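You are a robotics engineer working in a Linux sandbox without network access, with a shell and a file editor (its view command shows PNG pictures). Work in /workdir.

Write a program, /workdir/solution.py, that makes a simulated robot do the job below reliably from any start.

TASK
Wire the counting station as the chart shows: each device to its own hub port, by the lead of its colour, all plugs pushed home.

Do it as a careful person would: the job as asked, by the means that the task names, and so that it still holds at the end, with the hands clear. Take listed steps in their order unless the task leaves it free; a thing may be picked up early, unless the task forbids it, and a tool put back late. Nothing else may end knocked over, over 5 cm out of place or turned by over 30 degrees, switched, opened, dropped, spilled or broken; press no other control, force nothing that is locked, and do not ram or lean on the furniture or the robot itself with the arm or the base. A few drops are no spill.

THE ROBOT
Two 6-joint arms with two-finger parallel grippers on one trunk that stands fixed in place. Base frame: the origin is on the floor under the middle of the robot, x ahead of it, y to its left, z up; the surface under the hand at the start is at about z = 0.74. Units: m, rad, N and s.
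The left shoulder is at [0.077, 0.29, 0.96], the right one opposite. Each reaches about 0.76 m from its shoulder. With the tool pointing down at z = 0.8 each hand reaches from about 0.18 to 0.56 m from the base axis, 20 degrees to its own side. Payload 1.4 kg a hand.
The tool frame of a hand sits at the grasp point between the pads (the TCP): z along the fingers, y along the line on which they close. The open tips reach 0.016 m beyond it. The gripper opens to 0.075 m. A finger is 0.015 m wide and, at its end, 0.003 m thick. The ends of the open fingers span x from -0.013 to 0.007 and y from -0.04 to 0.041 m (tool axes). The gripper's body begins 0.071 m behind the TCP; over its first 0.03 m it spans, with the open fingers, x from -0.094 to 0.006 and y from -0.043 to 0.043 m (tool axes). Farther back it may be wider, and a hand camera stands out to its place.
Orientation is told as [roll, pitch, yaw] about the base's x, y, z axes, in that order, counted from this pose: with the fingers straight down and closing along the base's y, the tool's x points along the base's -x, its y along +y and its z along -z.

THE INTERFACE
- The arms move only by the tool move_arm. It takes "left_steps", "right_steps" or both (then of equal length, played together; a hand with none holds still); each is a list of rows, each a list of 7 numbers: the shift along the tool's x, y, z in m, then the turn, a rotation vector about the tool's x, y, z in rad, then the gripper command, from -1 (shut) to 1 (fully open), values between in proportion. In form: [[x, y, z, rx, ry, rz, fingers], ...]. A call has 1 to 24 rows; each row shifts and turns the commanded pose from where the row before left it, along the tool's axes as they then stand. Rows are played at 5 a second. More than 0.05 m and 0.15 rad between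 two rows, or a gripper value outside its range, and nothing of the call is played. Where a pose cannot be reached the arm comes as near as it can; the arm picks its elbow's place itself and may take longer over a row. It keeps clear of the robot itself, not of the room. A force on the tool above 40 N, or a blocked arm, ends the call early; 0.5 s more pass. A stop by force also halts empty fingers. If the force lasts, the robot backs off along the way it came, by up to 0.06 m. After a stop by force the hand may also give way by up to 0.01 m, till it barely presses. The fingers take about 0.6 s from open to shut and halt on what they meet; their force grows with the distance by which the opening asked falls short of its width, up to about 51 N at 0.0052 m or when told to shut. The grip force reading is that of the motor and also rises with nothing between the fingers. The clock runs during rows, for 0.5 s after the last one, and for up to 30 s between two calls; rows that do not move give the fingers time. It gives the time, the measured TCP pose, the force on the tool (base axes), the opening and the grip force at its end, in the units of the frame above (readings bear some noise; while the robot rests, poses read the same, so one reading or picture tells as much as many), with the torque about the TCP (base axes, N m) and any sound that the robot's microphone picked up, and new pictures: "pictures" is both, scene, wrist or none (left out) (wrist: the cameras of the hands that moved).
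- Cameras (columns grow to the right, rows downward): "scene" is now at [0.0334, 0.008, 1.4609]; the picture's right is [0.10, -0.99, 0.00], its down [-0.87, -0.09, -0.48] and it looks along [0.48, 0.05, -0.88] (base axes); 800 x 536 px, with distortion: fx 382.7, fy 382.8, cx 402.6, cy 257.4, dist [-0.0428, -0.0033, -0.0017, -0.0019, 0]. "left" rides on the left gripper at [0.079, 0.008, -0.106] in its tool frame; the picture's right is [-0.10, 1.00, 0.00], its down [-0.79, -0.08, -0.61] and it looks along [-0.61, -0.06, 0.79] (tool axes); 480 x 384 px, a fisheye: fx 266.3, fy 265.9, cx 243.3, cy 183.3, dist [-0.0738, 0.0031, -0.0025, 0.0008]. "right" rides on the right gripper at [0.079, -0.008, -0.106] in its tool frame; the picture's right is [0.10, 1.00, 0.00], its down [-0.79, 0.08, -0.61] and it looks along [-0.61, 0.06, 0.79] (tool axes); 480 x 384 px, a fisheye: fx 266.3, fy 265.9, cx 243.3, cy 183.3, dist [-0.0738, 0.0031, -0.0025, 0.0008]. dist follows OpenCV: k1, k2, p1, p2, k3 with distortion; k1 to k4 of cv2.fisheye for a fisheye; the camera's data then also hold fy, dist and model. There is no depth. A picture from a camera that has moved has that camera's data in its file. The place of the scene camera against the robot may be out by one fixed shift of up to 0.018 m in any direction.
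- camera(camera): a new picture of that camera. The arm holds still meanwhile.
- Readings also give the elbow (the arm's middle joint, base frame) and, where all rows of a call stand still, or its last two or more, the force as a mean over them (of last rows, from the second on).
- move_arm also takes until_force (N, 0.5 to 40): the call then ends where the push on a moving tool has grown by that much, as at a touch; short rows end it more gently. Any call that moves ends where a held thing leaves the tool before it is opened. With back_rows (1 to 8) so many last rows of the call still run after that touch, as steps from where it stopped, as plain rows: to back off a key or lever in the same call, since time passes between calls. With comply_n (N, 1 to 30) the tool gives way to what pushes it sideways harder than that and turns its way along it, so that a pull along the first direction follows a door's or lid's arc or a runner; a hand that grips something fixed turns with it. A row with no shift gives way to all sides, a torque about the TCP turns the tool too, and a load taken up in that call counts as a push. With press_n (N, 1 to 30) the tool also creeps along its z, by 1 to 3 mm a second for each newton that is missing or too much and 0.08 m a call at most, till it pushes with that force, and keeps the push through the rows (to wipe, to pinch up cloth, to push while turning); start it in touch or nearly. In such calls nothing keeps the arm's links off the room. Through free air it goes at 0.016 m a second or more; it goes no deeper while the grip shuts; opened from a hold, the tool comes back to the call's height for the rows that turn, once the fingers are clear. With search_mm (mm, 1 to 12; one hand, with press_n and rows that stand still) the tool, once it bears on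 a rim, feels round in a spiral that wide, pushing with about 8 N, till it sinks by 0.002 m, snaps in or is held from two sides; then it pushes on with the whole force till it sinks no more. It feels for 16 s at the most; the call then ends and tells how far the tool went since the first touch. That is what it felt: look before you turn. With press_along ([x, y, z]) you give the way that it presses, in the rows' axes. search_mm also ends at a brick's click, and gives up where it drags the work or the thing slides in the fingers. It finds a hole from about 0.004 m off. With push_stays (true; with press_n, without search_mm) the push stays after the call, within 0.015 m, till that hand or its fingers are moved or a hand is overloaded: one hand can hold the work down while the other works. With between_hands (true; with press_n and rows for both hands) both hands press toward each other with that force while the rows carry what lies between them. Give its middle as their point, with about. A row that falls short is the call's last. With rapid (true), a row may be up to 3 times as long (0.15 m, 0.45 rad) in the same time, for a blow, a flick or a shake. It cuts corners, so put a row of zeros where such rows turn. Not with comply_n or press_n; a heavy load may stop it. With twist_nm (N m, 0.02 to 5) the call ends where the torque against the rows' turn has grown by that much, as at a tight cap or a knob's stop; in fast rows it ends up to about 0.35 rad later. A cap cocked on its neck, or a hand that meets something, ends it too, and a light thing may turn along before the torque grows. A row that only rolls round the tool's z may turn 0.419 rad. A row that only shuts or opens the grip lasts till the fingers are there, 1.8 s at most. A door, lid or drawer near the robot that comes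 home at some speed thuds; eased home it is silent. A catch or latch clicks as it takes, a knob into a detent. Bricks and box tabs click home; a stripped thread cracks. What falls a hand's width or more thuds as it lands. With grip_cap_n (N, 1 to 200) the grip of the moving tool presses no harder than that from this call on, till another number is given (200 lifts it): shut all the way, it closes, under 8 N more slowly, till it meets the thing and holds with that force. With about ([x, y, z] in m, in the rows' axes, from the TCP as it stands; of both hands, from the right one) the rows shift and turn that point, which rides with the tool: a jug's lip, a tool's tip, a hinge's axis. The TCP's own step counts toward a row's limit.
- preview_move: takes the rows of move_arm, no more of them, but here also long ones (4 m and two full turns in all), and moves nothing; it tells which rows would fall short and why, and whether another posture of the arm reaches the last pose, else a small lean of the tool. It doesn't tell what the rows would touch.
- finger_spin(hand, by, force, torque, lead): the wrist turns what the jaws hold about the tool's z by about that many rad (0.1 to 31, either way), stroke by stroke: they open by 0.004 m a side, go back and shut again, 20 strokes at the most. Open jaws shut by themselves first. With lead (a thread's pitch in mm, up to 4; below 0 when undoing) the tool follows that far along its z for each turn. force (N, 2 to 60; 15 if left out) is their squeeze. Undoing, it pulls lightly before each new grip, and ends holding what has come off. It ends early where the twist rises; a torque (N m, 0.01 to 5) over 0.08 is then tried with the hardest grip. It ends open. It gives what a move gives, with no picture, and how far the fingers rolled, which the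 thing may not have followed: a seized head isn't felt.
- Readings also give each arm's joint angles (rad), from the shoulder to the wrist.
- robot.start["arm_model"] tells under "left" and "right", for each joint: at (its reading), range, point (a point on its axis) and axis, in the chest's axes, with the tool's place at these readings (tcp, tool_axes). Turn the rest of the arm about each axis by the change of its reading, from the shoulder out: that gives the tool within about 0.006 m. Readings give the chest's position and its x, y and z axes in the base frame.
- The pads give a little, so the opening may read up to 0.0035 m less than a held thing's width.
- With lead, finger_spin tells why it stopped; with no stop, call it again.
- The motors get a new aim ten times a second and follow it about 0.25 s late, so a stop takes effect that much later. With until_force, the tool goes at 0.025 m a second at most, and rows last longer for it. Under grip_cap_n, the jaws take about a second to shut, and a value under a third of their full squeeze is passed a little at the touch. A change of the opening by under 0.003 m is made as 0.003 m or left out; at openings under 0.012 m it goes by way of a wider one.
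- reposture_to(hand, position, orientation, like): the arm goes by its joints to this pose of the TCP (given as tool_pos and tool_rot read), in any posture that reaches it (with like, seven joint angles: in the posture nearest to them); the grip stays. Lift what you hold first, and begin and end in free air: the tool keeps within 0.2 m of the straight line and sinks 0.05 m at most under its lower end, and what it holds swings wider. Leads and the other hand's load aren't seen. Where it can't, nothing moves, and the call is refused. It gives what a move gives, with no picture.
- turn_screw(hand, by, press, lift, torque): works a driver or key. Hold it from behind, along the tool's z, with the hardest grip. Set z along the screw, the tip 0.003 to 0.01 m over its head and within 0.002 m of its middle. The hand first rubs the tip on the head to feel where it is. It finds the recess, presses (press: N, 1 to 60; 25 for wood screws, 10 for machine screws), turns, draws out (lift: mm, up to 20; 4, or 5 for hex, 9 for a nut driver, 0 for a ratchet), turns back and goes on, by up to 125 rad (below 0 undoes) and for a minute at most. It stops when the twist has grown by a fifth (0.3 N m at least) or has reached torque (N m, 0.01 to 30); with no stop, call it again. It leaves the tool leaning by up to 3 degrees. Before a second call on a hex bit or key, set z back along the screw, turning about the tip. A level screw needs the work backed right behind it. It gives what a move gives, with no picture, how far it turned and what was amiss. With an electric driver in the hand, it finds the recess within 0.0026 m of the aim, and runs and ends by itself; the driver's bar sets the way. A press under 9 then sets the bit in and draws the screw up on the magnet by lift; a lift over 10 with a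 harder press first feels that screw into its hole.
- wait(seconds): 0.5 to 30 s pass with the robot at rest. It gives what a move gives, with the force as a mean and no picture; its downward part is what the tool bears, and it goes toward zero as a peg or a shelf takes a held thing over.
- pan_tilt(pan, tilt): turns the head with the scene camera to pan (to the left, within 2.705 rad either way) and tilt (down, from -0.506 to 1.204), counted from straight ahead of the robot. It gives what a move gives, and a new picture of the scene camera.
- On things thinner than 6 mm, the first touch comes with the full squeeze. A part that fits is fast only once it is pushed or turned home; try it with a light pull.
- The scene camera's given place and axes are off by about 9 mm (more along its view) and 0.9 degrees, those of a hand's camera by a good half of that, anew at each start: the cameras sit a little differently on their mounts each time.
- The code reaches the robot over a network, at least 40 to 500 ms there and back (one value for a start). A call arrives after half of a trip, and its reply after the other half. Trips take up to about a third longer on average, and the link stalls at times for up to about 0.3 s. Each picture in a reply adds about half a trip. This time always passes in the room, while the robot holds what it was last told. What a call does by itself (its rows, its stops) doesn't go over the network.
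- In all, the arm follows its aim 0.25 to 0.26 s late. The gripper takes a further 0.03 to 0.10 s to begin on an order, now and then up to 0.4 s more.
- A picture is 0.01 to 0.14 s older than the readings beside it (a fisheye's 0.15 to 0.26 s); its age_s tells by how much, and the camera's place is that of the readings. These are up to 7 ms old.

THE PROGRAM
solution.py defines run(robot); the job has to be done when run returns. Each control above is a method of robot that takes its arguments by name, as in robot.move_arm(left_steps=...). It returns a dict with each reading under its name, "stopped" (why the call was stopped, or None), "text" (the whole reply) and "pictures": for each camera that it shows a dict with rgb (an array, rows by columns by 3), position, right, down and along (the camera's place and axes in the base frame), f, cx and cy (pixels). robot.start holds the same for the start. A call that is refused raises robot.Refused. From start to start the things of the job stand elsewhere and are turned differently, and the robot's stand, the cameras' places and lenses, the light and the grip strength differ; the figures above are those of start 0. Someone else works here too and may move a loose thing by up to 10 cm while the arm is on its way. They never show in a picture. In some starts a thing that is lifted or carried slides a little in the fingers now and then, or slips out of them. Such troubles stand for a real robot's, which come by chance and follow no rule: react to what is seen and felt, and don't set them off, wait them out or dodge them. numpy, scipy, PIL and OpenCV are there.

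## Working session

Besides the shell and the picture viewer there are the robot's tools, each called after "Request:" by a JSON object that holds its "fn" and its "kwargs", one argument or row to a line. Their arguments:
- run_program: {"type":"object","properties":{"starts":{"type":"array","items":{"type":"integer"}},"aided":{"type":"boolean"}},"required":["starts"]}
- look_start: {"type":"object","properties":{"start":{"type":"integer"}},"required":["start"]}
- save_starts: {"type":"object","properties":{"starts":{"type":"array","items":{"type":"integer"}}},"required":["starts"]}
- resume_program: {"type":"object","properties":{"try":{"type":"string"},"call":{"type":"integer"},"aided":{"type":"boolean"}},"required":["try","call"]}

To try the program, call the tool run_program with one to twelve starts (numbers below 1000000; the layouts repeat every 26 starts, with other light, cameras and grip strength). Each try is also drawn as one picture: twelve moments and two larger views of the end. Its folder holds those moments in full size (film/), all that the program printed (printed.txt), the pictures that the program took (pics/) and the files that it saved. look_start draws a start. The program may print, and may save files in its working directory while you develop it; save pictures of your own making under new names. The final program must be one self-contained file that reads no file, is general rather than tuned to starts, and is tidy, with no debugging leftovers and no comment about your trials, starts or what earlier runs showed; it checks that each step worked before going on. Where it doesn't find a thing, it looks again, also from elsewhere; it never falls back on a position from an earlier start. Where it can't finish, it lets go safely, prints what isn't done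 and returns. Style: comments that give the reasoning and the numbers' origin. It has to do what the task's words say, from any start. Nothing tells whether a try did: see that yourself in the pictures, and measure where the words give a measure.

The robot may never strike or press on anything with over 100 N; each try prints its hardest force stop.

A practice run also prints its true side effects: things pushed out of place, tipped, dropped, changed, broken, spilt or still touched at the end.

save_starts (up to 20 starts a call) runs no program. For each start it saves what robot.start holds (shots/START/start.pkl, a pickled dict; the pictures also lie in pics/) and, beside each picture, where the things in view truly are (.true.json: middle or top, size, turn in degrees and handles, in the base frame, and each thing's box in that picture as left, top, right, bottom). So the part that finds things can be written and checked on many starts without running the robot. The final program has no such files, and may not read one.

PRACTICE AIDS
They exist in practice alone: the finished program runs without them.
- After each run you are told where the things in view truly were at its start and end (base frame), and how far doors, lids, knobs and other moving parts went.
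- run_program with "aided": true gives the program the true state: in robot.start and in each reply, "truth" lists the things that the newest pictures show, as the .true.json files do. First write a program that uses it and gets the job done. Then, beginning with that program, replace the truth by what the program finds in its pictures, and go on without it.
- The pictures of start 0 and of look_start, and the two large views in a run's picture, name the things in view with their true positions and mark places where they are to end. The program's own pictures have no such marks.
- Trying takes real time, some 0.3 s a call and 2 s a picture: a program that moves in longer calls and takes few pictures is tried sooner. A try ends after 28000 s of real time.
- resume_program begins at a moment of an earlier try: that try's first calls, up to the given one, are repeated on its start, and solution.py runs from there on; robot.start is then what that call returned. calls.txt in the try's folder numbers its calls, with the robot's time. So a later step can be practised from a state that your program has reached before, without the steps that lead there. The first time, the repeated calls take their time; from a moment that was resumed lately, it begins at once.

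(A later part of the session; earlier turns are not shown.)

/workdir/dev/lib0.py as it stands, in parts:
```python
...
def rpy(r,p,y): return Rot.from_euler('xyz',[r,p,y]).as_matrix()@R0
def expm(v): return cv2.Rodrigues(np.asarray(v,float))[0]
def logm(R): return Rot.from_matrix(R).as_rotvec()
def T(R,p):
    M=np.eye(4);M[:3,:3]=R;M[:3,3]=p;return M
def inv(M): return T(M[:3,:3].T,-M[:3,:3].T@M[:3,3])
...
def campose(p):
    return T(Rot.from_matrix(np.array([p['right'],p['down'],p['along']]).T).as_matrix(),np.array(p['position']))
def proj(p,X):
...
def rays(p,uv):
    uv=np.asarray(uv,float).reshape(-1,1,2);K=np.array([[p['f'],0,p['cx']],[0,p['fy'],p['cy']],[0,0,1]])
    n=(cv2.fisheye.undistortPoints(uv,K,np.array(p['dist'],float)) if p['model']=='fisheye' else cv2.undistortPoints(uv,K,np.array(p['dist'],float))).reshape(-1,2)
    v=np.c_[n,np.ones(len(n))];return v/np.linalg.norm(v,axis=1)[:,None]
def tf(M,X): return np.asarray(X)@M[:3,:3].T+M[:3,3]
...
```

View /workdir/tmp/m.png

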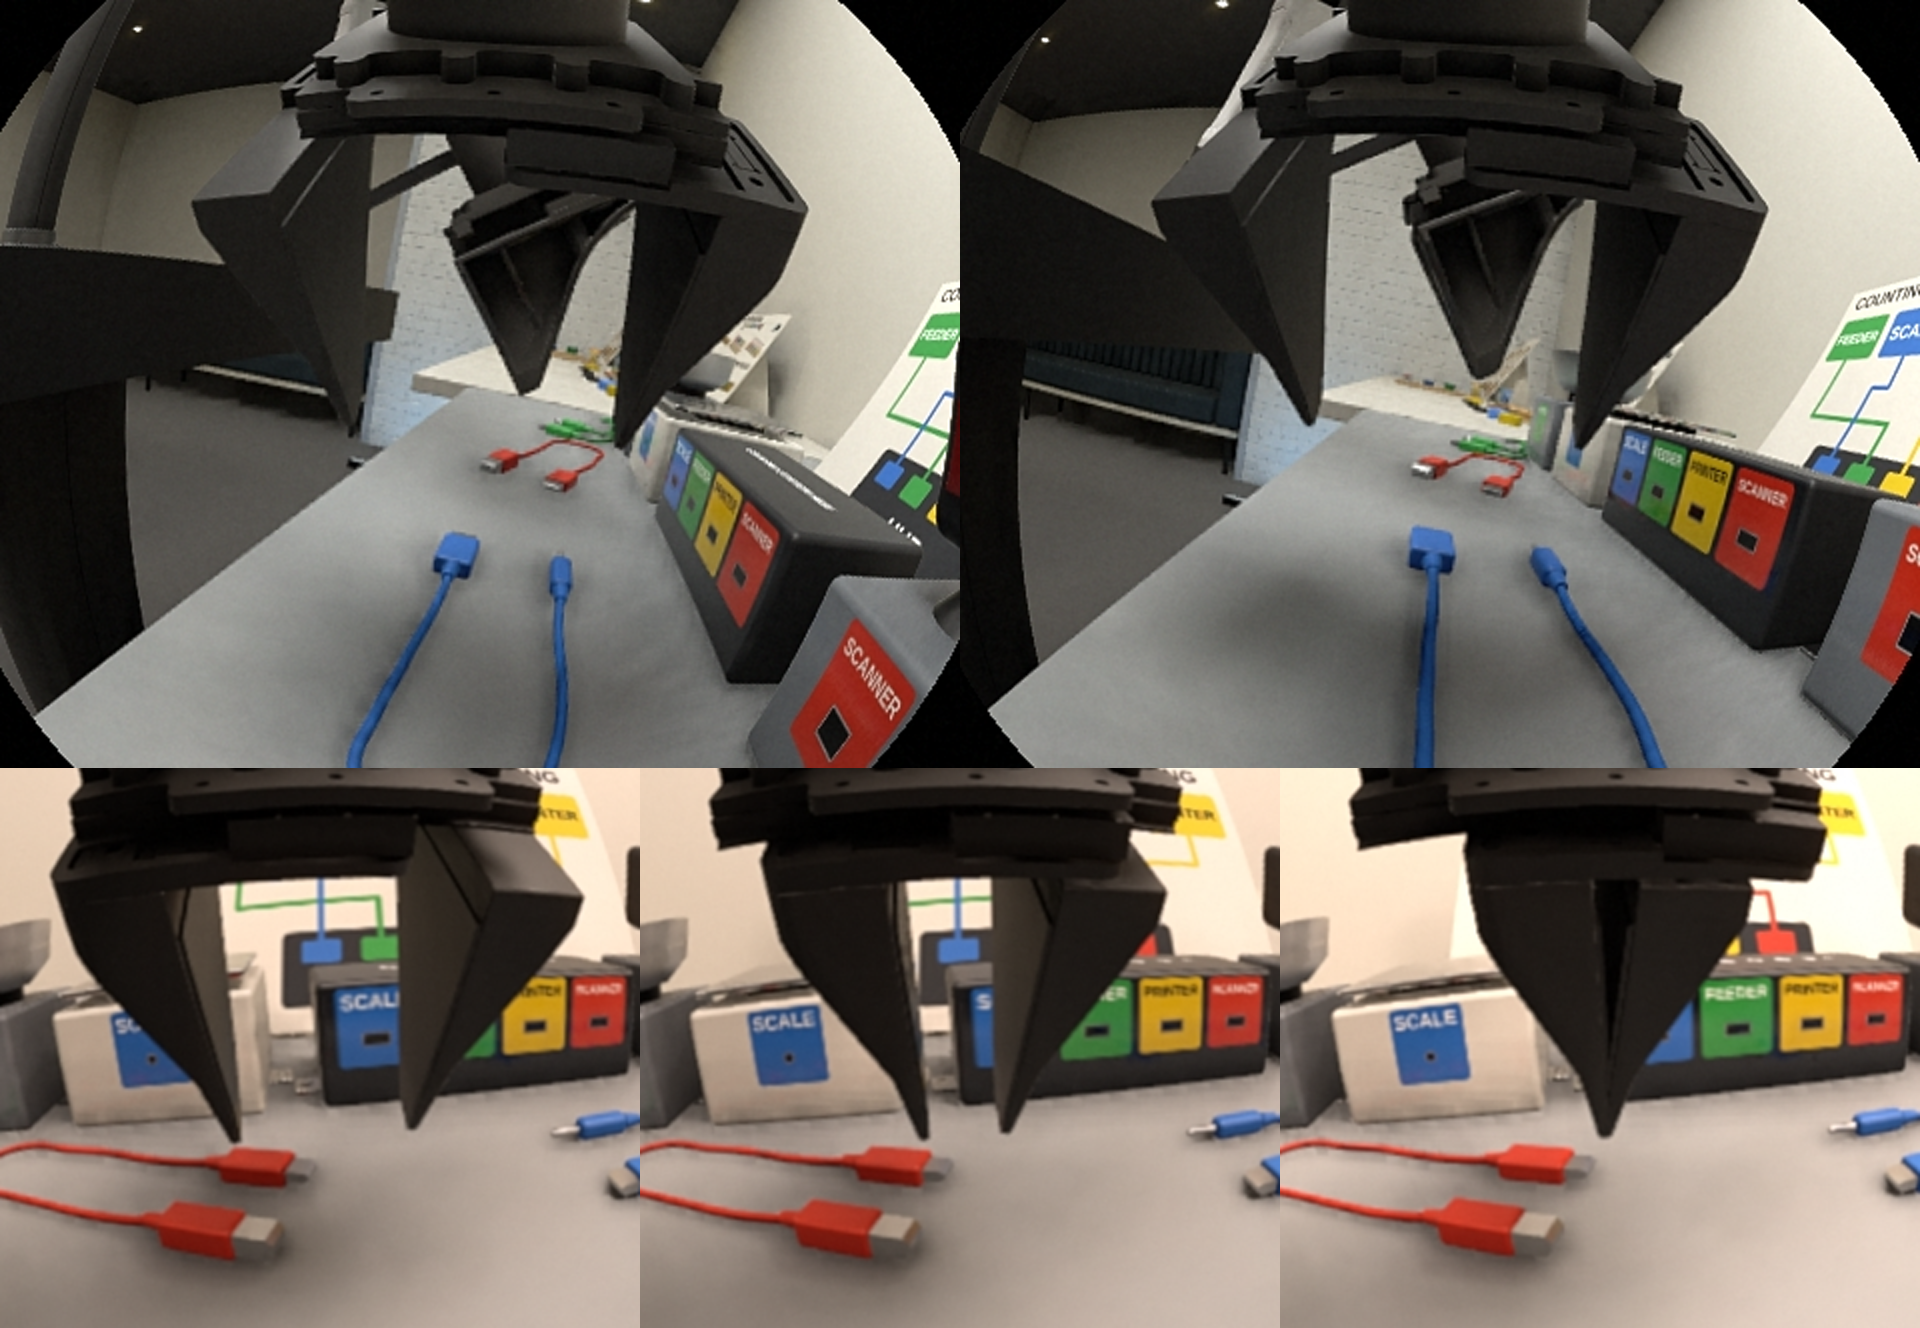

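```bash
cd /workdir; cat > tmp/blobs.py <<'EOF'
import sys; sys.path.insert(0,'/workdir/dev')
from lib0 import *
def masks(rgb):
    f=cv2.GaussianBlur(rgb,(0,0),0.6).astype(np.float32)
    mx=f.max(2);mn=f.min(2);ok=(mx>70)&(mx<240)&((mx-mn)<0.3*mx)
    w=np.median(f[ok]/f[ok].mean(1)[:,None],0);f=f/w
    hsv=cv2.cvtColor(f/255,cv2.COLOR_RGB2HSV);H,S,V=hsv[...,0],hsv[...,1],hsv[...,2]
    c=(S>0.4)&(S*V>0.09)
    return {'red':c&((H<20)|(H>335)),'yellow':c&(H>35)&(H<70),'green':c&(H>90)&(H<165),'blue':c&(H>195)&(H<250)}
if __name__=='__main__':
  st,log=pickle.load(open(sys.argv[1]+'/log.pkl','rb'))
  obs=[]
  for n,r in enumerate(log):
    for h,p in r['pictures'].items():
        if h=='scene': continue
        C=campose(p)
        for c,m in masks(p['rgb']).items():
            cs,hi=cv2.findContours(m.astype(np.uint8),cv2.RETR_EXTERNAL,cv2.CHAIN_APPROX_NONE)
            for k in cs:
                if cv2.contourArea(k)<500: continue
                v=rays(p,k[:,0])@C[:3,:3].T
                x0=0.478 if 'start0' in sys.argv[1] else 0.5
                P=C[:3,3]+v*((x0-C[0,3])/v[:,0])[:,None]
                lo,hi_=P.min(0),P.max(0);sz=hi_-lo
                a=cv2.contourArea((P[:,1:]*1000).astype(np.float32))
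                if 0.025<sz[1]<0.055 and 0.025<sz[2]<0.06 and a>0.8*sz[1]*sz[2]*1e6 and 0.75<(lo[2]+hi_[2])/2<0.80:
                    print(n,h,c,((lo+hi_)/2).round(4),sz.round(4))
EOF
python3 tmp/blobs.py runs/004_start0 | sort -k3,3 -k2,2 -s | head -120
python3 -c "
import cv2,numpy as np,pickle
st,log=pickle.load(open('runs/004_start0/log.pkl','rb'))
a=log[21]['pictures']['left']['rgb'][::-1,::-1,::-1][170:270,130:370]
b=log[50]['pictures']['right']['rgb'][::-1,::-1,::-1][170:270,130:370]
cv2.imwrite('tmp/m.png',cv2.resize(np.vstack([a,b]),None,fx=6,fy=6,interpolation=cv2.INTER_NEAREST))"
```

```text
3 left blue [0.478  0.0349 0.774 ] [0.     0.0526 0.0482]
3 left blue [0.478  0.1699 0.7761] [0.     0.0434 0.0433]
5 left blue [0.478  0.1629 0.7754] [0.     0.0418 0.0362]
8 left blue [0.478  0.1812 0.7749] [0.     0.042  0.0433]
9 left blue [0.478  0.0555 0.7698] [0.     0.0468 0.0467]
10 left blue [0.478  0.0431 0.7768] [0.     0.0497 0.0466]
11 left blue [0.478  0.0522 0.7743] [0.     0.0491 0.0475]
11 left blue [0.478  0.1829 0.7743] [0.     0.0425 0.0435]
13 left blue [0.478  0.0639 0.7733] [0.     0.0451 0.0464]
13 left blue [0.478  0.1877 0.7726] [0.     0.0403 0.0425]
14 left blue [0.478  0.1904 0.761 ] [0.     0.0397 0.0421]
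15 left blue [0.478  0.183  0.7741] [0.     0.0414 0.0419]
16 left blue [0.478  0.0688 0.7734] [0.     0.0439 0.0462]
16 left blue [0.478  0.1929 0.7724] [0.     0.0402 0.0424]
17 left blue [0.478  0.0637 0.7555] [0.     0.0463 0.0489]
18 left blue [0.478  0.0743 0.7718] [0.     0.045  0.0463]
19 left blue [0.478  0.0789 0.7597] [0.     0.0455 0.0473]
20 left blue [0.478  0.0671 0.7744] [0.     0.0454 0.0458]
21 left blue [0.478 0.08  0.772] [0.     0.0449 0.0461]
22 left blue [0.478  0.074  0.7544] [0.     0.0456 0.0489]
24 left blue [0.478  0.0714 0.7656] [0.     0.0476 0.0495]
25 left blue [0.478  0.0574 0.7728] [0.     0.0469 0.0466]
26 left blue [0.478  0.0623 0.7725] [0.     0.0365 0.0466]
27 left blue [0.478  0.1811 0.7723] [0.     0.0403 0.042 ]
28 left blue [0.478 0.181 0.772] [0.    0.04  0.042]
36 right blue [0.478  0.0464 0.7947] [0.     0.0365 0.0395]
41 right blue [0.478  0.0617 0.787 ] [0.     0.0386 0.0425]
42 right blue [0.478  0.0476 0.7898] [0.     0.0385 0.0419]
43 right blue [0.478  0.0625 0.7781] [0.     0.0396 0.044 ]
44 right blue [0.478  0.0601 0.7874] [0.     0.0376 0.0422]
46 right blue [0.478  0.1742 0.7898] [0.     0.0359 0.0399]
46 right blue [0.478  0.0651 0.7814] [0.     0.0424 0.0447]
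47 right blue [0.478  0.1605 0.7947] [0.     0.0356 0.0388]
49 right blue [0.478  0.1705 0.7914] [0.     0.0344 0.0392]
49 right blue [0.478  0.0614 0.7825] [0.     0.0349 0.0426]
50 right blue [0.478  0.059  0.7746] [0.     0.0394 0.0459]
53 right blue [0.478  0.0515 0.7881] [0.     0.0386 0.0433]
54 right blue [0.478  0.0511 0.7879] [0.     0.039  0.0425]
55 right blue [0.478 0.052 0.788] [0.     0.0399 0.0425]
56 right blue [0.478  0.0513 0.7876] [0.     0.0384 0.0422]
3 left green [0.478  0.3212 0.7778] [0.     0.0424 0.0439]
8 left green [4.780e-01 1.000e-04 7.701e-01] [0.     0.0484 0.0366]
9 left green [0.478  0.3234 0.761 ] [0.     0.0389 0.0335]
9 left green [0.478  0.0053 0.7655] [0.     0.0464 0.0338]
10 left green [ 0.478  -0.0081  0.7717] [0.     0.0496 0.0341]
15 left green [0.478  0.0086 0.7747] [0.     0.0463 0.0453]
20 left green [0.478  0.0192 0.7751] [0.     0.045  0.0455]
23 left green [0.478  0.0042 0.7722] [0.     0.0492 0.0476]
28 left green [0.478  0.0093 0.7736] [0.     0.046  0.0446]
36 right green [0.478  0.0086 0.7919] [0.     0.0358 0.0395]
39 right green [0.478  0.0046 0.7942] [0.     0.0356 0.0387]
42 right green [0.478  0.0059 0.787 ] [0.     0.0396 0.0421]
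49 right green [0.478  0.0187 0.7792] [0.     0.0423 0.0436]
50 right green [0.478  0.0138 0.7695] [0.     0.041  0.0468]
55 right green [0.478  0.012  0.7851] [0.     0.0388 0.0416]
56 right green [0.478  0.0107 0.7853] [0.     0.0387 0.0423]
13 left red [ 0.478  -0.206   0.7752] [0.     0.0495 0.0469]
13 left red [ 0.478  -0.0868  0.7741] [0.     0.0515 0.048 ]
14 left red [ 0.478  -0.0783  0.7671] [0.     0.0493 0.0484]
15 left red [ 0.478  -0.0927  0.7758] [0.     0.0514 0.0479]
16 left red [ 0.478  -0.082   0.7748] [0.     0.0503 0.0482]
17 left red [ 0.478  -0.0884  0.7562] [0.     0.051  0.0512]
18 left red [ 0.478  -0.1854  0.7744] [0.     0.048  0.0465]
18 left red [ 0.478  -0.0718  0.7734] [0.     0.0469 0.0482]
19 left red [ 0.478  -0.1749  0.7658] [0.     0.0456 0.0467]
20 left red [ 0.478  -0.1929  0.7772] [0.     0.0469 0.0458]
20 left red [ 0.478  -0.0813  0.7757] [0.     0.0433 0.0475]
21 left red [ 0.478  -0.1778  0.7757] [0.     0.0475 0.0463]
21 left red [ 0.478 -0.065  0.774] [0.     0.0459 0.0467]
22 left red [ 0.478  -0.1874  0.7576] [0.     0.0481 0.049 ]
22 left red [ 0.478  -0.0731  0.7559] [0.     0.0489 0.0515]
25 left red [ 0.478  -0.0907  0.7741] [0.     0.0502 0.0472]
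26 left red [ 0.478  -0.0907  0.7735] [0.     0.0495 0.0464]
27 left red [ 0.478  -0.0899  0.7745] [0.     0.0504 0.0473]
28 left red [ 0.478  -0.0899  0.7743] [0.     0.0504 0.0471]
30 right red [ 0.478  -0.167   0.7841] [0.     0.0382 0.0437]
31 right red [ 0.478  -0.0875  0.7968] [0.     0.0371 0.041 ]
31 right red [ 0.478  -0.1708  0.7882] [0.     0.0373 0.0416]
32 right red [ 0.478  -0.1832  0.7902] [0.     0.037  0.0408]
33 right red [ 0.478  -0.1678  0.7816] [0.     0.0366 0.042 ]
34 right red [ 0.478  -0.0857  0.7958] [0.     0.037  0.0401]
34 right red [ 0.478  -0.1681  0.7881] [0.     0.0369 0.0409]
35 right red [ 0.478  -0.1726  0.7831] [0.     0.0356 0.0425]
36 right red [ 0.478  -0.068   0.7842] [0.     0.0393 0.0424]
36 right red [ 0.478  -0.1644  0.7758] [0.     0.0419 0.0447]
37 right red [ 0.478  -0.0815  0.7859] [0.     0.0404 0.043 ]
38 right red [ 0.478  -0.0685  0.7772] [0.     0.0405 0.0441]
38 right red [ 0.478  -0.1609  0.769 ] [0.     0.0413 0.0454]
39 right red [ 0.478  -0.0695  0.787 ] [0.     0.0394 0.0428]
40 right red [ 0.478  -0.1681  0.765 ] [0.     0.0416 0.049 ]
41 right red [ 0.478  -0.0663  0.7769] [0.     0.043  0.0459]
41 right red [ 0.478  -0.1733  0.7679] [0.     0.0465 0.047 ]
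42 right red [ 0.478  -0.191   0.7744] [0.     0.0457 0.0445]
43 right red [ 0.478  -0.1687  0.76  ] [0.     0.0453 0.0484]
44 right red [ 0.478  -0.0686  0.7767] [0.     0.0434 0.0453]
44 right red [ 0.478  -0.1787  0.7682] [0.     0.048  0.0469]
45 right red [ 0.478  -0.0736  0.7668] [0.     0.0438 0.0493]
45 right red [ 0.478  -0.1852  0.7531] [0.     0.0479 0.0505]
46 right red [ 0.478  -0.0779  0.7701] [0.     0.0499 0.0481]
46 right red [ 0.478  -0.1985  0.7605] [0.     0.052  0.0493]
47 right red [ 0.478  -0.0927  0.778 ] [0.     0.0488 0.0465]
48 right red [ 0.478  -0.0703  0.7635] [0.     0.0472 0.0498]
49 right red [ 0.478  -0.0785  0.7715] [0.     0.0496 0.0488]
49 right red [ 0.478  -0.2015  0.7618] [0.     0.0538 0.05  ]
50 right red [ 0.478  -0.0832  0.7577] [0.     0.049  0.0521]
52 right red [ 0.478  -0.1964  0.7821] [0.     0.0466 0.0436]
52 right red [ 0.478  -0.0882  0.7862] [0.     0.0429 0.0426]
53 right red [ 0.478  -0.0735  0.7786] [0.     0.0426 0.0452]
54 right red [ 0.478  -0.0757  0.7786] [0.     0.039  0.0449]
55 right red [ 0.478  -0.175   0.7707] [0.     0.0439 0.0452]
56 right red [ 0.478  -0.1758  0.7713] [0.     0.0437 0.0449]
61 right red [ 0.478  -0.0395  0.7575] [0.     0.0502 0.0499]
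8 left yellow [ 0.478  -0.0512  0.775 ] [0.     0.0523 0.0498]
11 left yellow [ 0.478  -0.0524  0.7746] [0.     0.0532 0.0503]
12 left yellow [ 0.478  -0.0558  0.7565] [0.     0.0533 0.0525]
14 left yellow [ 0.478  -0.0291  0.7659] [0.     0.0481 0.0494]
15 left yellow [ 0.478  -0.0416  0.7752] [0.     0.0492 0.0484]
18 left yellow [ 0.478  -0.3358  0.7759] [0.     0.0486 0.0471]
18 left yellow [ 0.478  -0.022   0.7727] [0.     0.0456 0.0482]
19 left yellow [ 0.478  -0.0161  0.7619] [0.     0.0467 0.0497]
```

View /workdir/tmp/m.png

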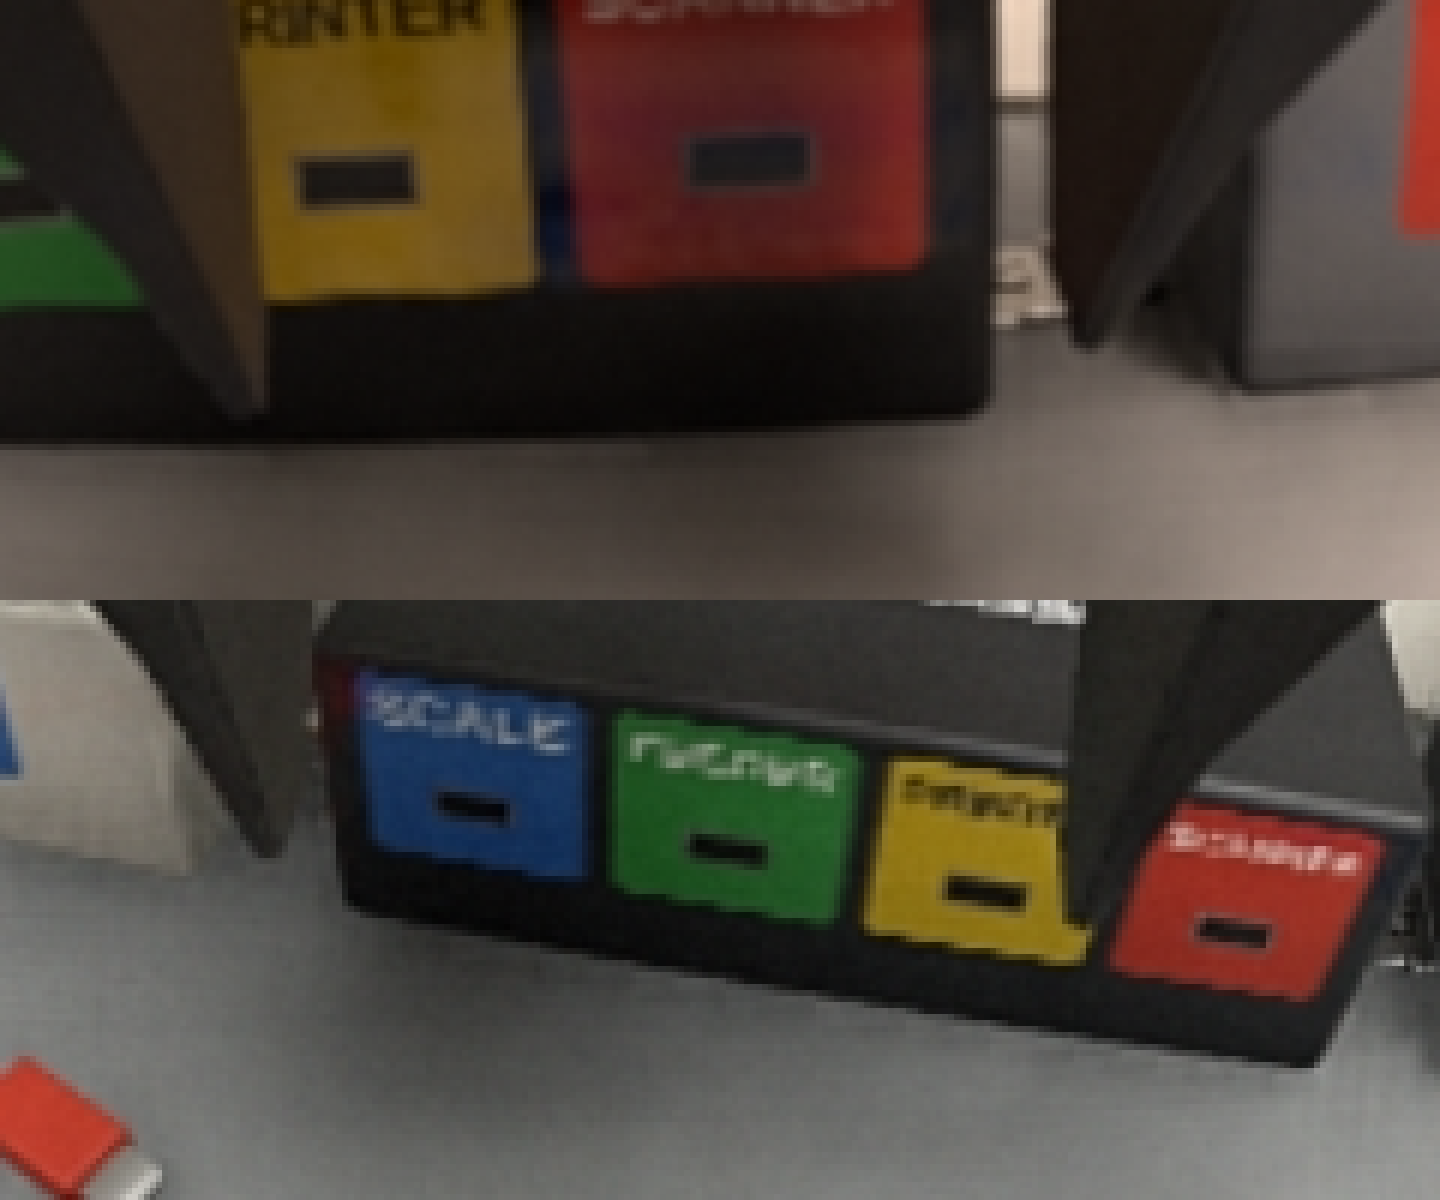

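```bash
cd /workdir; cat > tmp/ba.py <<'EOF'
import sys; sys.path.insert(0,'/workdir/dev'); sys.path.insert(0,'/workdir/tmp')
from lib0 import *
from blobs import masks
from scipy.optimize import least_squares
from scipy.sparse import lil_matrix
from scipy.ndimage import map_coordinates
run=sys.argv[1]; x0,y0=float(sys.argv[2]),float(sys.argv[3])
st,log=pickle.load(open(run+'/log.pkl','rb'))
views=[(n,h,p,r) for n,r in enumerate(log) for h,p in r['pictures'].items() if h!='scene' and 'cmd' in r]
COL=['blue','green','yellow','red','green','blue','red','yellow']
# params: hub x,y,yaw,pitch,w,h,z ; dev w,h ; 4x(x,y,yaw,z)
P0=np.r_[x0,y0,0,0.046,0.042,0.044,0.775,0.04,0.042,np.array([[x0-.005,y0+y,0,0.775] for y in (0.32,0.185,-0.17,-0.31)]).ravel()]
def label(P,i):
    if i<4:
        R=expm([0,0,P[2]]);return T(R,np.array([P[0],P[1],P[6]])+R@[0,(1.5-i)*P[3],0]),P[4],P[5]
    d=P[9+4*(i-4):13+4*(i-4)];return T(expm([0,0,d[2]]),[d[0],d[1],d[3]]),P[7],P[8]
def cam(p,d): return campose(p)@T(expm(d[3:]),d[:3])
obs=[]
for vi,(n,h,p,r) in enumerate(views):
    C=campose(p)
    for c,m in masks(p['rgb']).items():
        cs,hi=cv2.findContours(m.astype(np.uint8),cv2.RETR_EXTERNAL,cv2.CHAIN_APPROX_NONE)
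        for k in cs:
            if cv2.contourArea(k)<400: continue
            v=rays(p,k[:,0])@C[:3,:3].T
            X=C[:3,3]+v*((x0-C[0,3])/v[:,0])[:,None]
            lo,hi_=X.min(0),X.max(0);sz=hi_-lo;mid=(lo+hi_)/2
            a=cv2.contourArea((X[:,1:]*1000).astype(np.float32))
            if 0.032<sz[1]<0.06 and 0.036<sz[2]<0.06 and a>0.8*sz[1]*sz[2]*1e6 and 0.745<mid[2]<0.81:
                i=min([i for i in range(8) if COL[i]==c],key=lambda i:abs(label(P0,i)[0][1,3]-mid[1]))
                if abs(label(P0,i)[0][1,3]-mid[1])>0.05: continue
                for sy in (1,-1):
                    for sz_ in (1,-1):
                        j=np.argmax(X[:,1]*sy+X[:,2]*sz_);obs.append((vi,i,sy*0.48,sz_*0.48,*k[j,0],1,0));obs.append((vi,i,sy*0.48,sz_*0.48,*k[j,0],0,1))
NP=len(P0);NV=len(views)
def solve(obs,x,sig,fs):
    obs=np.array(obs);V=obs[:,0].astype(int);I=obs[:,1].astype(int)
    def res(x):
        P=x[:NP];D=x[NP:].reshape(-1,6);X=np.zeros((len(obs),3));out=np.zeros(len(obs))
        for i in range(8):
            L,w,h=label(P,i);s=I==i;X[s]=tf(L,np.c_[0*obs[s,2],obs[s,2]*w,obs[s,3]*h])
        for vi in range(NV):
            s=V==vi
            if s.any(): out[s]=((proj(views[vi][2],tf(inv(cam(views[vi][2],D[vi])),X[s]))-obs[s,4:6])*obs[s,6:8]).sum(1)/sig
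        return np.r_[out,(D/[.02,.02,.02,.15,.15,.15]).ravel()]
    S=lil_matrix((len(obs)+6*NV,len(x)))
    for j in range(len(obs)):
        S[j,NP+6*V[j]:NP+6*V[j]+6]=1
        if I[j]<4: S[j,:7]=1
        else: S[j,7:9]=1;S[j,9+4*(I[j]-4):13+4*(I[j]-4)]=1
    for j in range(6*NV): S[len(obs)+j,NP+j]=1
    from scipy.optimize._numdiff import approx_derivative,group_columns
    S=S.tocsr();g=group_columns(S)
    for it in range(12):
        r=res(x);J=approx_derivative(res,x,sparsity=(S,g),method='2-point')
        w=1/np.sqrt(1+(r/fs)**2);w[len(obs):]=1
        Jw=J.multiply(w[:,None]).tocsr();H=(Jw.T@Jw).toarray()
        x=x-np.linalg.solve(H+1e-2*np.eye(len(x)),Jw.T@(w*r))
    r=res(x)[:len(obs)]*sig;print('n',len(obs),'med',np.median(abs(r)),x[:9].round(4),'\n',x[9:NP].reshape(4,4).round(4))
    return x,H
x=np.r_[P0,np.zeros(6*NV)]
x,H=solve(obs,x,1,2)
good=set(o[0] for o in obs)
for rad in (5,3,2.5):
    obs=[]
    for vi,(n,h,p,r) in enumerate(views):
        if vi not in good: continue
        Ci=inv(cam(p,x[NP+6*vi:NP+6*vi+6]));M=masks(p['rgb']);f=p['rgb'].astype(np.float32)
        for i in range(8):
            L,w,hh=label(x[:NP],i)
            if (Ci@L)[2,3]<0.04 or np.linalg.norm((Ci@L)[:3,3])>0.35: continue
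            for side in range(4):
                for t in np.linspace(-.4,.4,13):
                    a,b=[(t,.5),(t,-.5),(.5,t),(-.5,t)][side];tg=(1,0) if side<2 else (0,1)
                    u=proj(p,tf(Ci@L,[[0,a*w,b*hh],[0,a*w+tg[0]*1e-3,b*hh+tg[1]*1e-3],[0,0,0]]))
                    d=u[1]-u[0];nn=np.array([d[1],-d[0]])/np.hypot(*d)
                    if nn@(u[0]-u[2])<0: nn=-nn
                    s=np.arange(-rad-1,rad+1.01,.25);q=u[0]+s[:,None]*nn
                    if q.min()<1 or q[:,0].max()>478 or q[:,1].max()>382: continue
                    m=map_coordinates(M[COL[i]].astype(np.float32),q.T[::-1],order=1)
                    k=np.where((m[:-1]>.5)&(m[1:]<=.5))[0]
                    if len(k)==0: continue
                    k=k[np.argmin(abs(s[k]))];s2=s[k]+np.arange(-2.5,2.01,.25);q=u[0]+s2[:,None]*nn
                    pr=np.array([map_coordinates(f[...,c],q.T[::-1],order=1) for c in range(3)]).T
                    dd=pr[0]-pr[-1]
                    if np.linalg.norm(dd)<25: continue
                    al=np.clip((pr-pr[-1])@dd/(dd@dd),0,1);e=s2[0]+np.trapezoid(al,s2)
                    obs.append((vi,i,a,b,*(u[0]+e*nn),*nn))
    x,H=solve(obs,x,0.5,1)
Cv=np.linalg.inv(H)
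out=[]
for vi,(n,h,p,r) in enumerate(views):
    if vi in good:
        s=slice(NP+6*vi,NP+6*vi+6);C=cam(p,x[s]);out.append((n,h,C,H[s,s]))
        Tl=T(rpy(*r[h+'_tool_rot']),r[h+'_tool_pos']);E=C@inv(campose(p))
        print(n,h,np.round(r[h+'_tool_pos'],2),np.round(r[h+'_tool_rot'],1),'tcp err',((E@Tl)[:3,3]-Tl[:3,3]).round(4)*1000,'rot',np.degrees(logm(E[:3,:3])).round(1),np.degrees(np.sqrt(np.diag(np.linalg.inv(H[s,s])))[3:].max()).round(2))
pickle.dump((x[:NP],out),open(run+'/ba.pkl','wb'))
EOF
time python3 tmp/ba.py runs/004_start0 0.47 0.0
```

```text
n 1328 med 0.42802765386215924 [ 0.4649  0.0058 -0.0383  0.0436  0.0392  0.0398  0.7837  0.0373  0.0385] 
 [[ 0.4571  0.3247 -0.0331  0.7896]
 [ 0.4694  0.1856 -0.0315  0.7848]
 [ 0.4593 -0.1563 -0.039   0.7834]
 [ 0.4553 -0.2781 -0.0242  0.7831]]
n 11194 med 0.14381902310829964 [ 0.4621  0.0075 -0.0211  0.0432  0.0386  0.0396  0.7842  0.0383  0.0395] 
 [[ 0.4684  0.3192 -0.0469  0.7848]
 [ 0.4659  0.1847 -0.0203  0.7844]
 [ 0.4591 -0.1541 -0.0155  0.7842]
 [ 0.457  -0.2767 -0.009   0.7839]]
n 11640 med 0.14681296382329312 [ 0.462   0.0074 -0.0202  0.0432  0.0386  0.0396  0.7841  0.0382  0.0395] 
 [[ 0.4688  0.319  -0.0483  0.7844]
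 [ 0.4659  0.1847 -0.0204  0.7843]
 [ 0.4591 -0.1542 -0.0156  0.7841]
 [ 0.4571 -0.2767 -0.0078  0.7839]]
n 11641 med 0.1463487591598731 [ 0.4619  0.0074 -0.0203  0.0431  0.0386  0.0396  0.7841  0.0382  0.0395] 
 [[ 0.4688  0.319  -0.0494  0.7844]
 [ 0.4658  0.1846 -0.0209  0.7843]
 [ 0.459  -0.1541 -0.0154  0.7841]
 [ 0.457  -0.2766 -0.0079  0.7838]]
2 left [0.33 0.3  0.9 ] [ 0.  -0.5 -0. ] tcp err [9.6 3.4 1.6] rot [0.1 1.  0.5] 0.61
3 left [0.4  0.32 0.79] [ 0.  -0.6  0. ] tcp err [ 8.8 -4.2  2. ] rot [-0.   0.4  1. ] 0.49
8 left [0.4  0.18 0.79] [-0.  -0.6 -0. ] tcp err [8.5 1.6 3.1] rot [0.8 0.1 1.4] 0.32
9 left [0.33 0.19 0.82] [ 0.  -0.4  0.6] tcp err [9.2 5.  4.8] rot [ 1.8 -0.9  0.9] 0.44
10 left [0.36 0.18 0.8 ] [ 0.  -0.5 -0.6] tcp err [8.8 1.  2.5] rot [1.  1.1 1.3] 0.34
11 left [0.42 0.18 0.79] [-0.  -0.6  0.1] tcp err [8.  1.2 3.3] rot [ 0.9 -0.1  1.3] 0.3
12 left [0.38 0.16 0.87] [ 0.  -0.2  0. ] tcp err [9.4 2.4 2.9] rot [ 2.2 -0.   1.2] 0.21
13 left [0.4  0.07 0.79] [-0.  -0.6 -0. ] tcp err [8.9 5.2 2.9] rot [ 1.1 -0.6  1.2] 0.33
14 left [0.33 0.06 0.82] [ 0.  -0.4  0.6] tcp err [10.9  7.4  3.2] rot [ 2.2 -2.2  0.9] 0.34
15 left [0.36 0.05 0.8 ] [ 0.  -0.6 -0.6] tcp err [8.5 3.4 0.7] rot [ 1.3 -0.1  1.4] 0.27
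16 left [0.42 0.07 0.79] [-0.  -0.5  0.1] tcp err [7.1 2.6 2.8] rot [ 1.3 -0.6  0.8] 0.28
17 left [0.38 0.05 0.87] [ 0.  -0.2  0. ] tcp err [8.3 3.7 1. ] rot [ 2.5 -0.9  0.9] 0.19
18 left [ 0.4  -0.04  0.8 ] [-0.  -0.6 -0. ] tcp err [8.4 8.1 2.4] rot [ 1.3 -0.7  1. ] 0.3
19 left [ 0.33 -0.05  0.82] [ 0.  -0.5  0.6] tcp err [10.3 10.2  3. ] rot [ 2.1 -2.2  0.5] 0.3
20 left [ 0.36 -0.04  0.8 ] [ 0.  -0.5 -0.6] tcp err [ 8.4  6.2 -1.3] rot [ 1.4 -0.7  1. ] 0.31
21 left [ 0.42 -0.05  0.79] [-0.  -0.5  0.1] tcp err [5.9 6.2 2.1] rot [ 1.5 -0.7  0.6] 0.28
22 left [ 0.38 -0.05  0.87] [ 0.  -0.2 -0. ] tcp err [ 7.8  6.6 -1.3] rot [ 2.4 -1.1  0.7] 0.19
23 left [0.33 0.   0.8 ] [-0.  -0.5 -1.5] tcp err [ 7.6  4.2 -0.7] rot [2.5 0.4 1.1] 0.24
24 left [0.33 0.15 0.8 ] [ 0.  -0.5  1.2] tcp err [8.4 2.  4.2] rot [ 5.1 -4.8 -0.1] 0.61
25 left [0.33 0.1  0.8 ] [ 0.  -0.6 -0. ] tcp err [10.9  6.  -0.5] rot [ 1.2 -2.5  1.4] 0.77
26 left [0.33 0.1  0.8 ] [ 0.  -0.6 -0. ] tcp err [11.1  5.7  1.4] rot [ 1.2 -1.8  1.5] 0.64
27 left [0.33 0.1  0.8 ] [ 0.  -0.6 -0. ] tcp err [10.9  5.5  2. ] rot [ 1.2 -1.3  1.4] 0.56
28 left [0.33 0.1  0.8 ] [ 0.  -0.6 -0. ] tcp err [10.8  6.   0.7] rot [ 1.1 -1.9  1.3] 0.56
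30 right [ 0.33 -0.3   0.9 ] [ 0.  -0.5 -0. ] tcp err [-10.6   9.2   1.1] rot [-3.5 -2.1  4.7] 0.53
31 right [ 0.4  -0.31  0.79] [ 0.  -0.6 -0. ] tcp err [-11.5   7.9   3.9] rot [-4.  -1.9  4.6] 0.51
32 right [ 0.33 -0.33  0.82] [-0.  -0.4 -0.6] tcp err [-11.3  15.    1.7] rot [-2.4 -0.2  5.2] 0.65
33 right [ 0.36 -0.32  0.8 ] [-0.  -0.6  0.6] tcp err [-8.6  4.2  3.1] rot [-3.4 -4.3  4.7] 0.44
34 right [ 0.42 -0.3   0.79] [ 0.  -0.6 -0.1] tcp err [-11.9   6.7   4.1] rot [-3.5 -1.5  4.6] 0.41
35 right [ 0.38 -0.3   0.87] [-0.  -0.1  0. ] tcp err [-10.    8.1   1.2] rot [-0.9 -2.   6. ] 0.4
36 right [ 0.4  -0.17  0.79] [ 0.  -0.6 -0. ] tcp err [-8.2  6.2  4.4] rot [-3.3 -1.   4.7] 0.32
37 right [ 0.33 -0.18  0.82] [-0.  -0.4 -0.6] tcp err [-6.7 12.3  2.9] rot [-1.5  1.   5.1] 0.37
38 right [ 0.36 -0.19  0.8 ] [ 0.  -0.5  0.6] tcp err [-6.   3.8  4.2] rot [-2.5 -3.7  5. ] 0.28
39 right [ 0.42 -0.19  0.79] [ 0.  -0.6 -0.1] tcp err [-9.4  5.9  4.3] rot [-3.  -0.3  4.7] 0.31
40 right [ 0.38 -0.16  0.87] [-0.  -0.2 -0. ] tcp err [-7.3  6.   1.5] rot [-0.4 -1.6  5.6] 0.21
41 right [ 0.4  -0.06  0.79] [ 0.  -0.6  0. ] tcp err [-6.1  3.6  2.4] rot [-3.  -1.   4.6] 0.34
42 right [ 0.33 -0.08  0.82] [-0.  -0.5 -0.6] tcp err [-5.3 10.7  0.9] rot [-1.2  1.1  5.2] 0.37
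43 right [ 0.36 -0.05  0.8 ] [ 0.  -0.6  0.6] tcp err [-3.9  2.1  3.9] rot [-2.1 -3.   5.1] 0.24
44 right [ 0.42 -0.05  0.79] [ 0.  -0.6 -0.1] tcp err [-7.5  5.2  2.1] rot [-2.7 -0.6  5. ] 0.3
45 right [ 0.38 -0.06  0.87] [-0.  -0.1  0. ] tcp err [-6.2  6.5  1. ] rot [-0.2 -1.2  5.9] 0.2
46 right [0.4  0.05 0.79] [-0.  -0.6  0. ] tcp err [-4.5  1.8 -0.4] rot [-2.9 -1.2  4.7] 0.39
47 right [0.33 0.02 0.82] [-0.  -0.5 -0.6] tcp err [-4.4  8.6 -4.9] rot [-1.2  0.1  5.4] 0.39
48 right [0.36 0.04 0.8 ] [-0.  -0.5  0.6] tcp err [-3.2  0.7  0.9] rot [-2.1 -3.3  4.9] 0.3
49 right [0.42 0.04 0.79] [ 0.  -0.5 -0.1] tcp err [-6.5  3.9  0.1] rot [-2.6 -0.5  5.1] 0.33
50 right [0.38 0.02 0.87] [ 0.  -0.2 -0. ] tcp err [-5.6  5.5 -0.1] rot [-0.  -1.4  5.9] 0.19
51 right [0.33 0.   0.8 ] [ 0.  -0.5  1.5] tcp err [4.1 0.6 1.9] rot [ 0.6 -4.9  5. ] 0.21
52 right [ 0.33 -0.15  0.8 ] [ 0.  -0.5 -1.2] tcp err [-4.2 17.3 -1.3] rot [-0.1  1.3  4.9] 0.35
53 right [ 0.33 -0.1   0.8 ] [-0.  -0.6  0. ] tcp err [-6.   6.9  1.8] rot [-3.  -1.3  4.5] 0.6
54 right [ 0.33 -0.1   0.8 ] [-0.  -0.6  0. ] tcp err [-6.2  7.6  0.1] rot [-3.  -1.9  4.4] 0.58
55 right [ 0.33 -0.1   0.8 ] [-0.  -0.6  0. ] tcp err [-6.   6.8  1.2] rot [-3.  -1.5  4.5] 0.52
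56 right [ 0.33 -0.1   0.8 ] [-0.  -0.6  0. ] tcp err [-6.3  7.   2.4] rot [-2.9 -1.   4.7] 0.49
61 right [ 0.33 -0.08  0.8 ] [-0.  -0.9  1.4] tcp err [3.1 0.4 4.2] rot [-0.3 -6.5  3.2] 0.38
real	0m16.196s
user	0m16.295s
sys	0m0.321s
```

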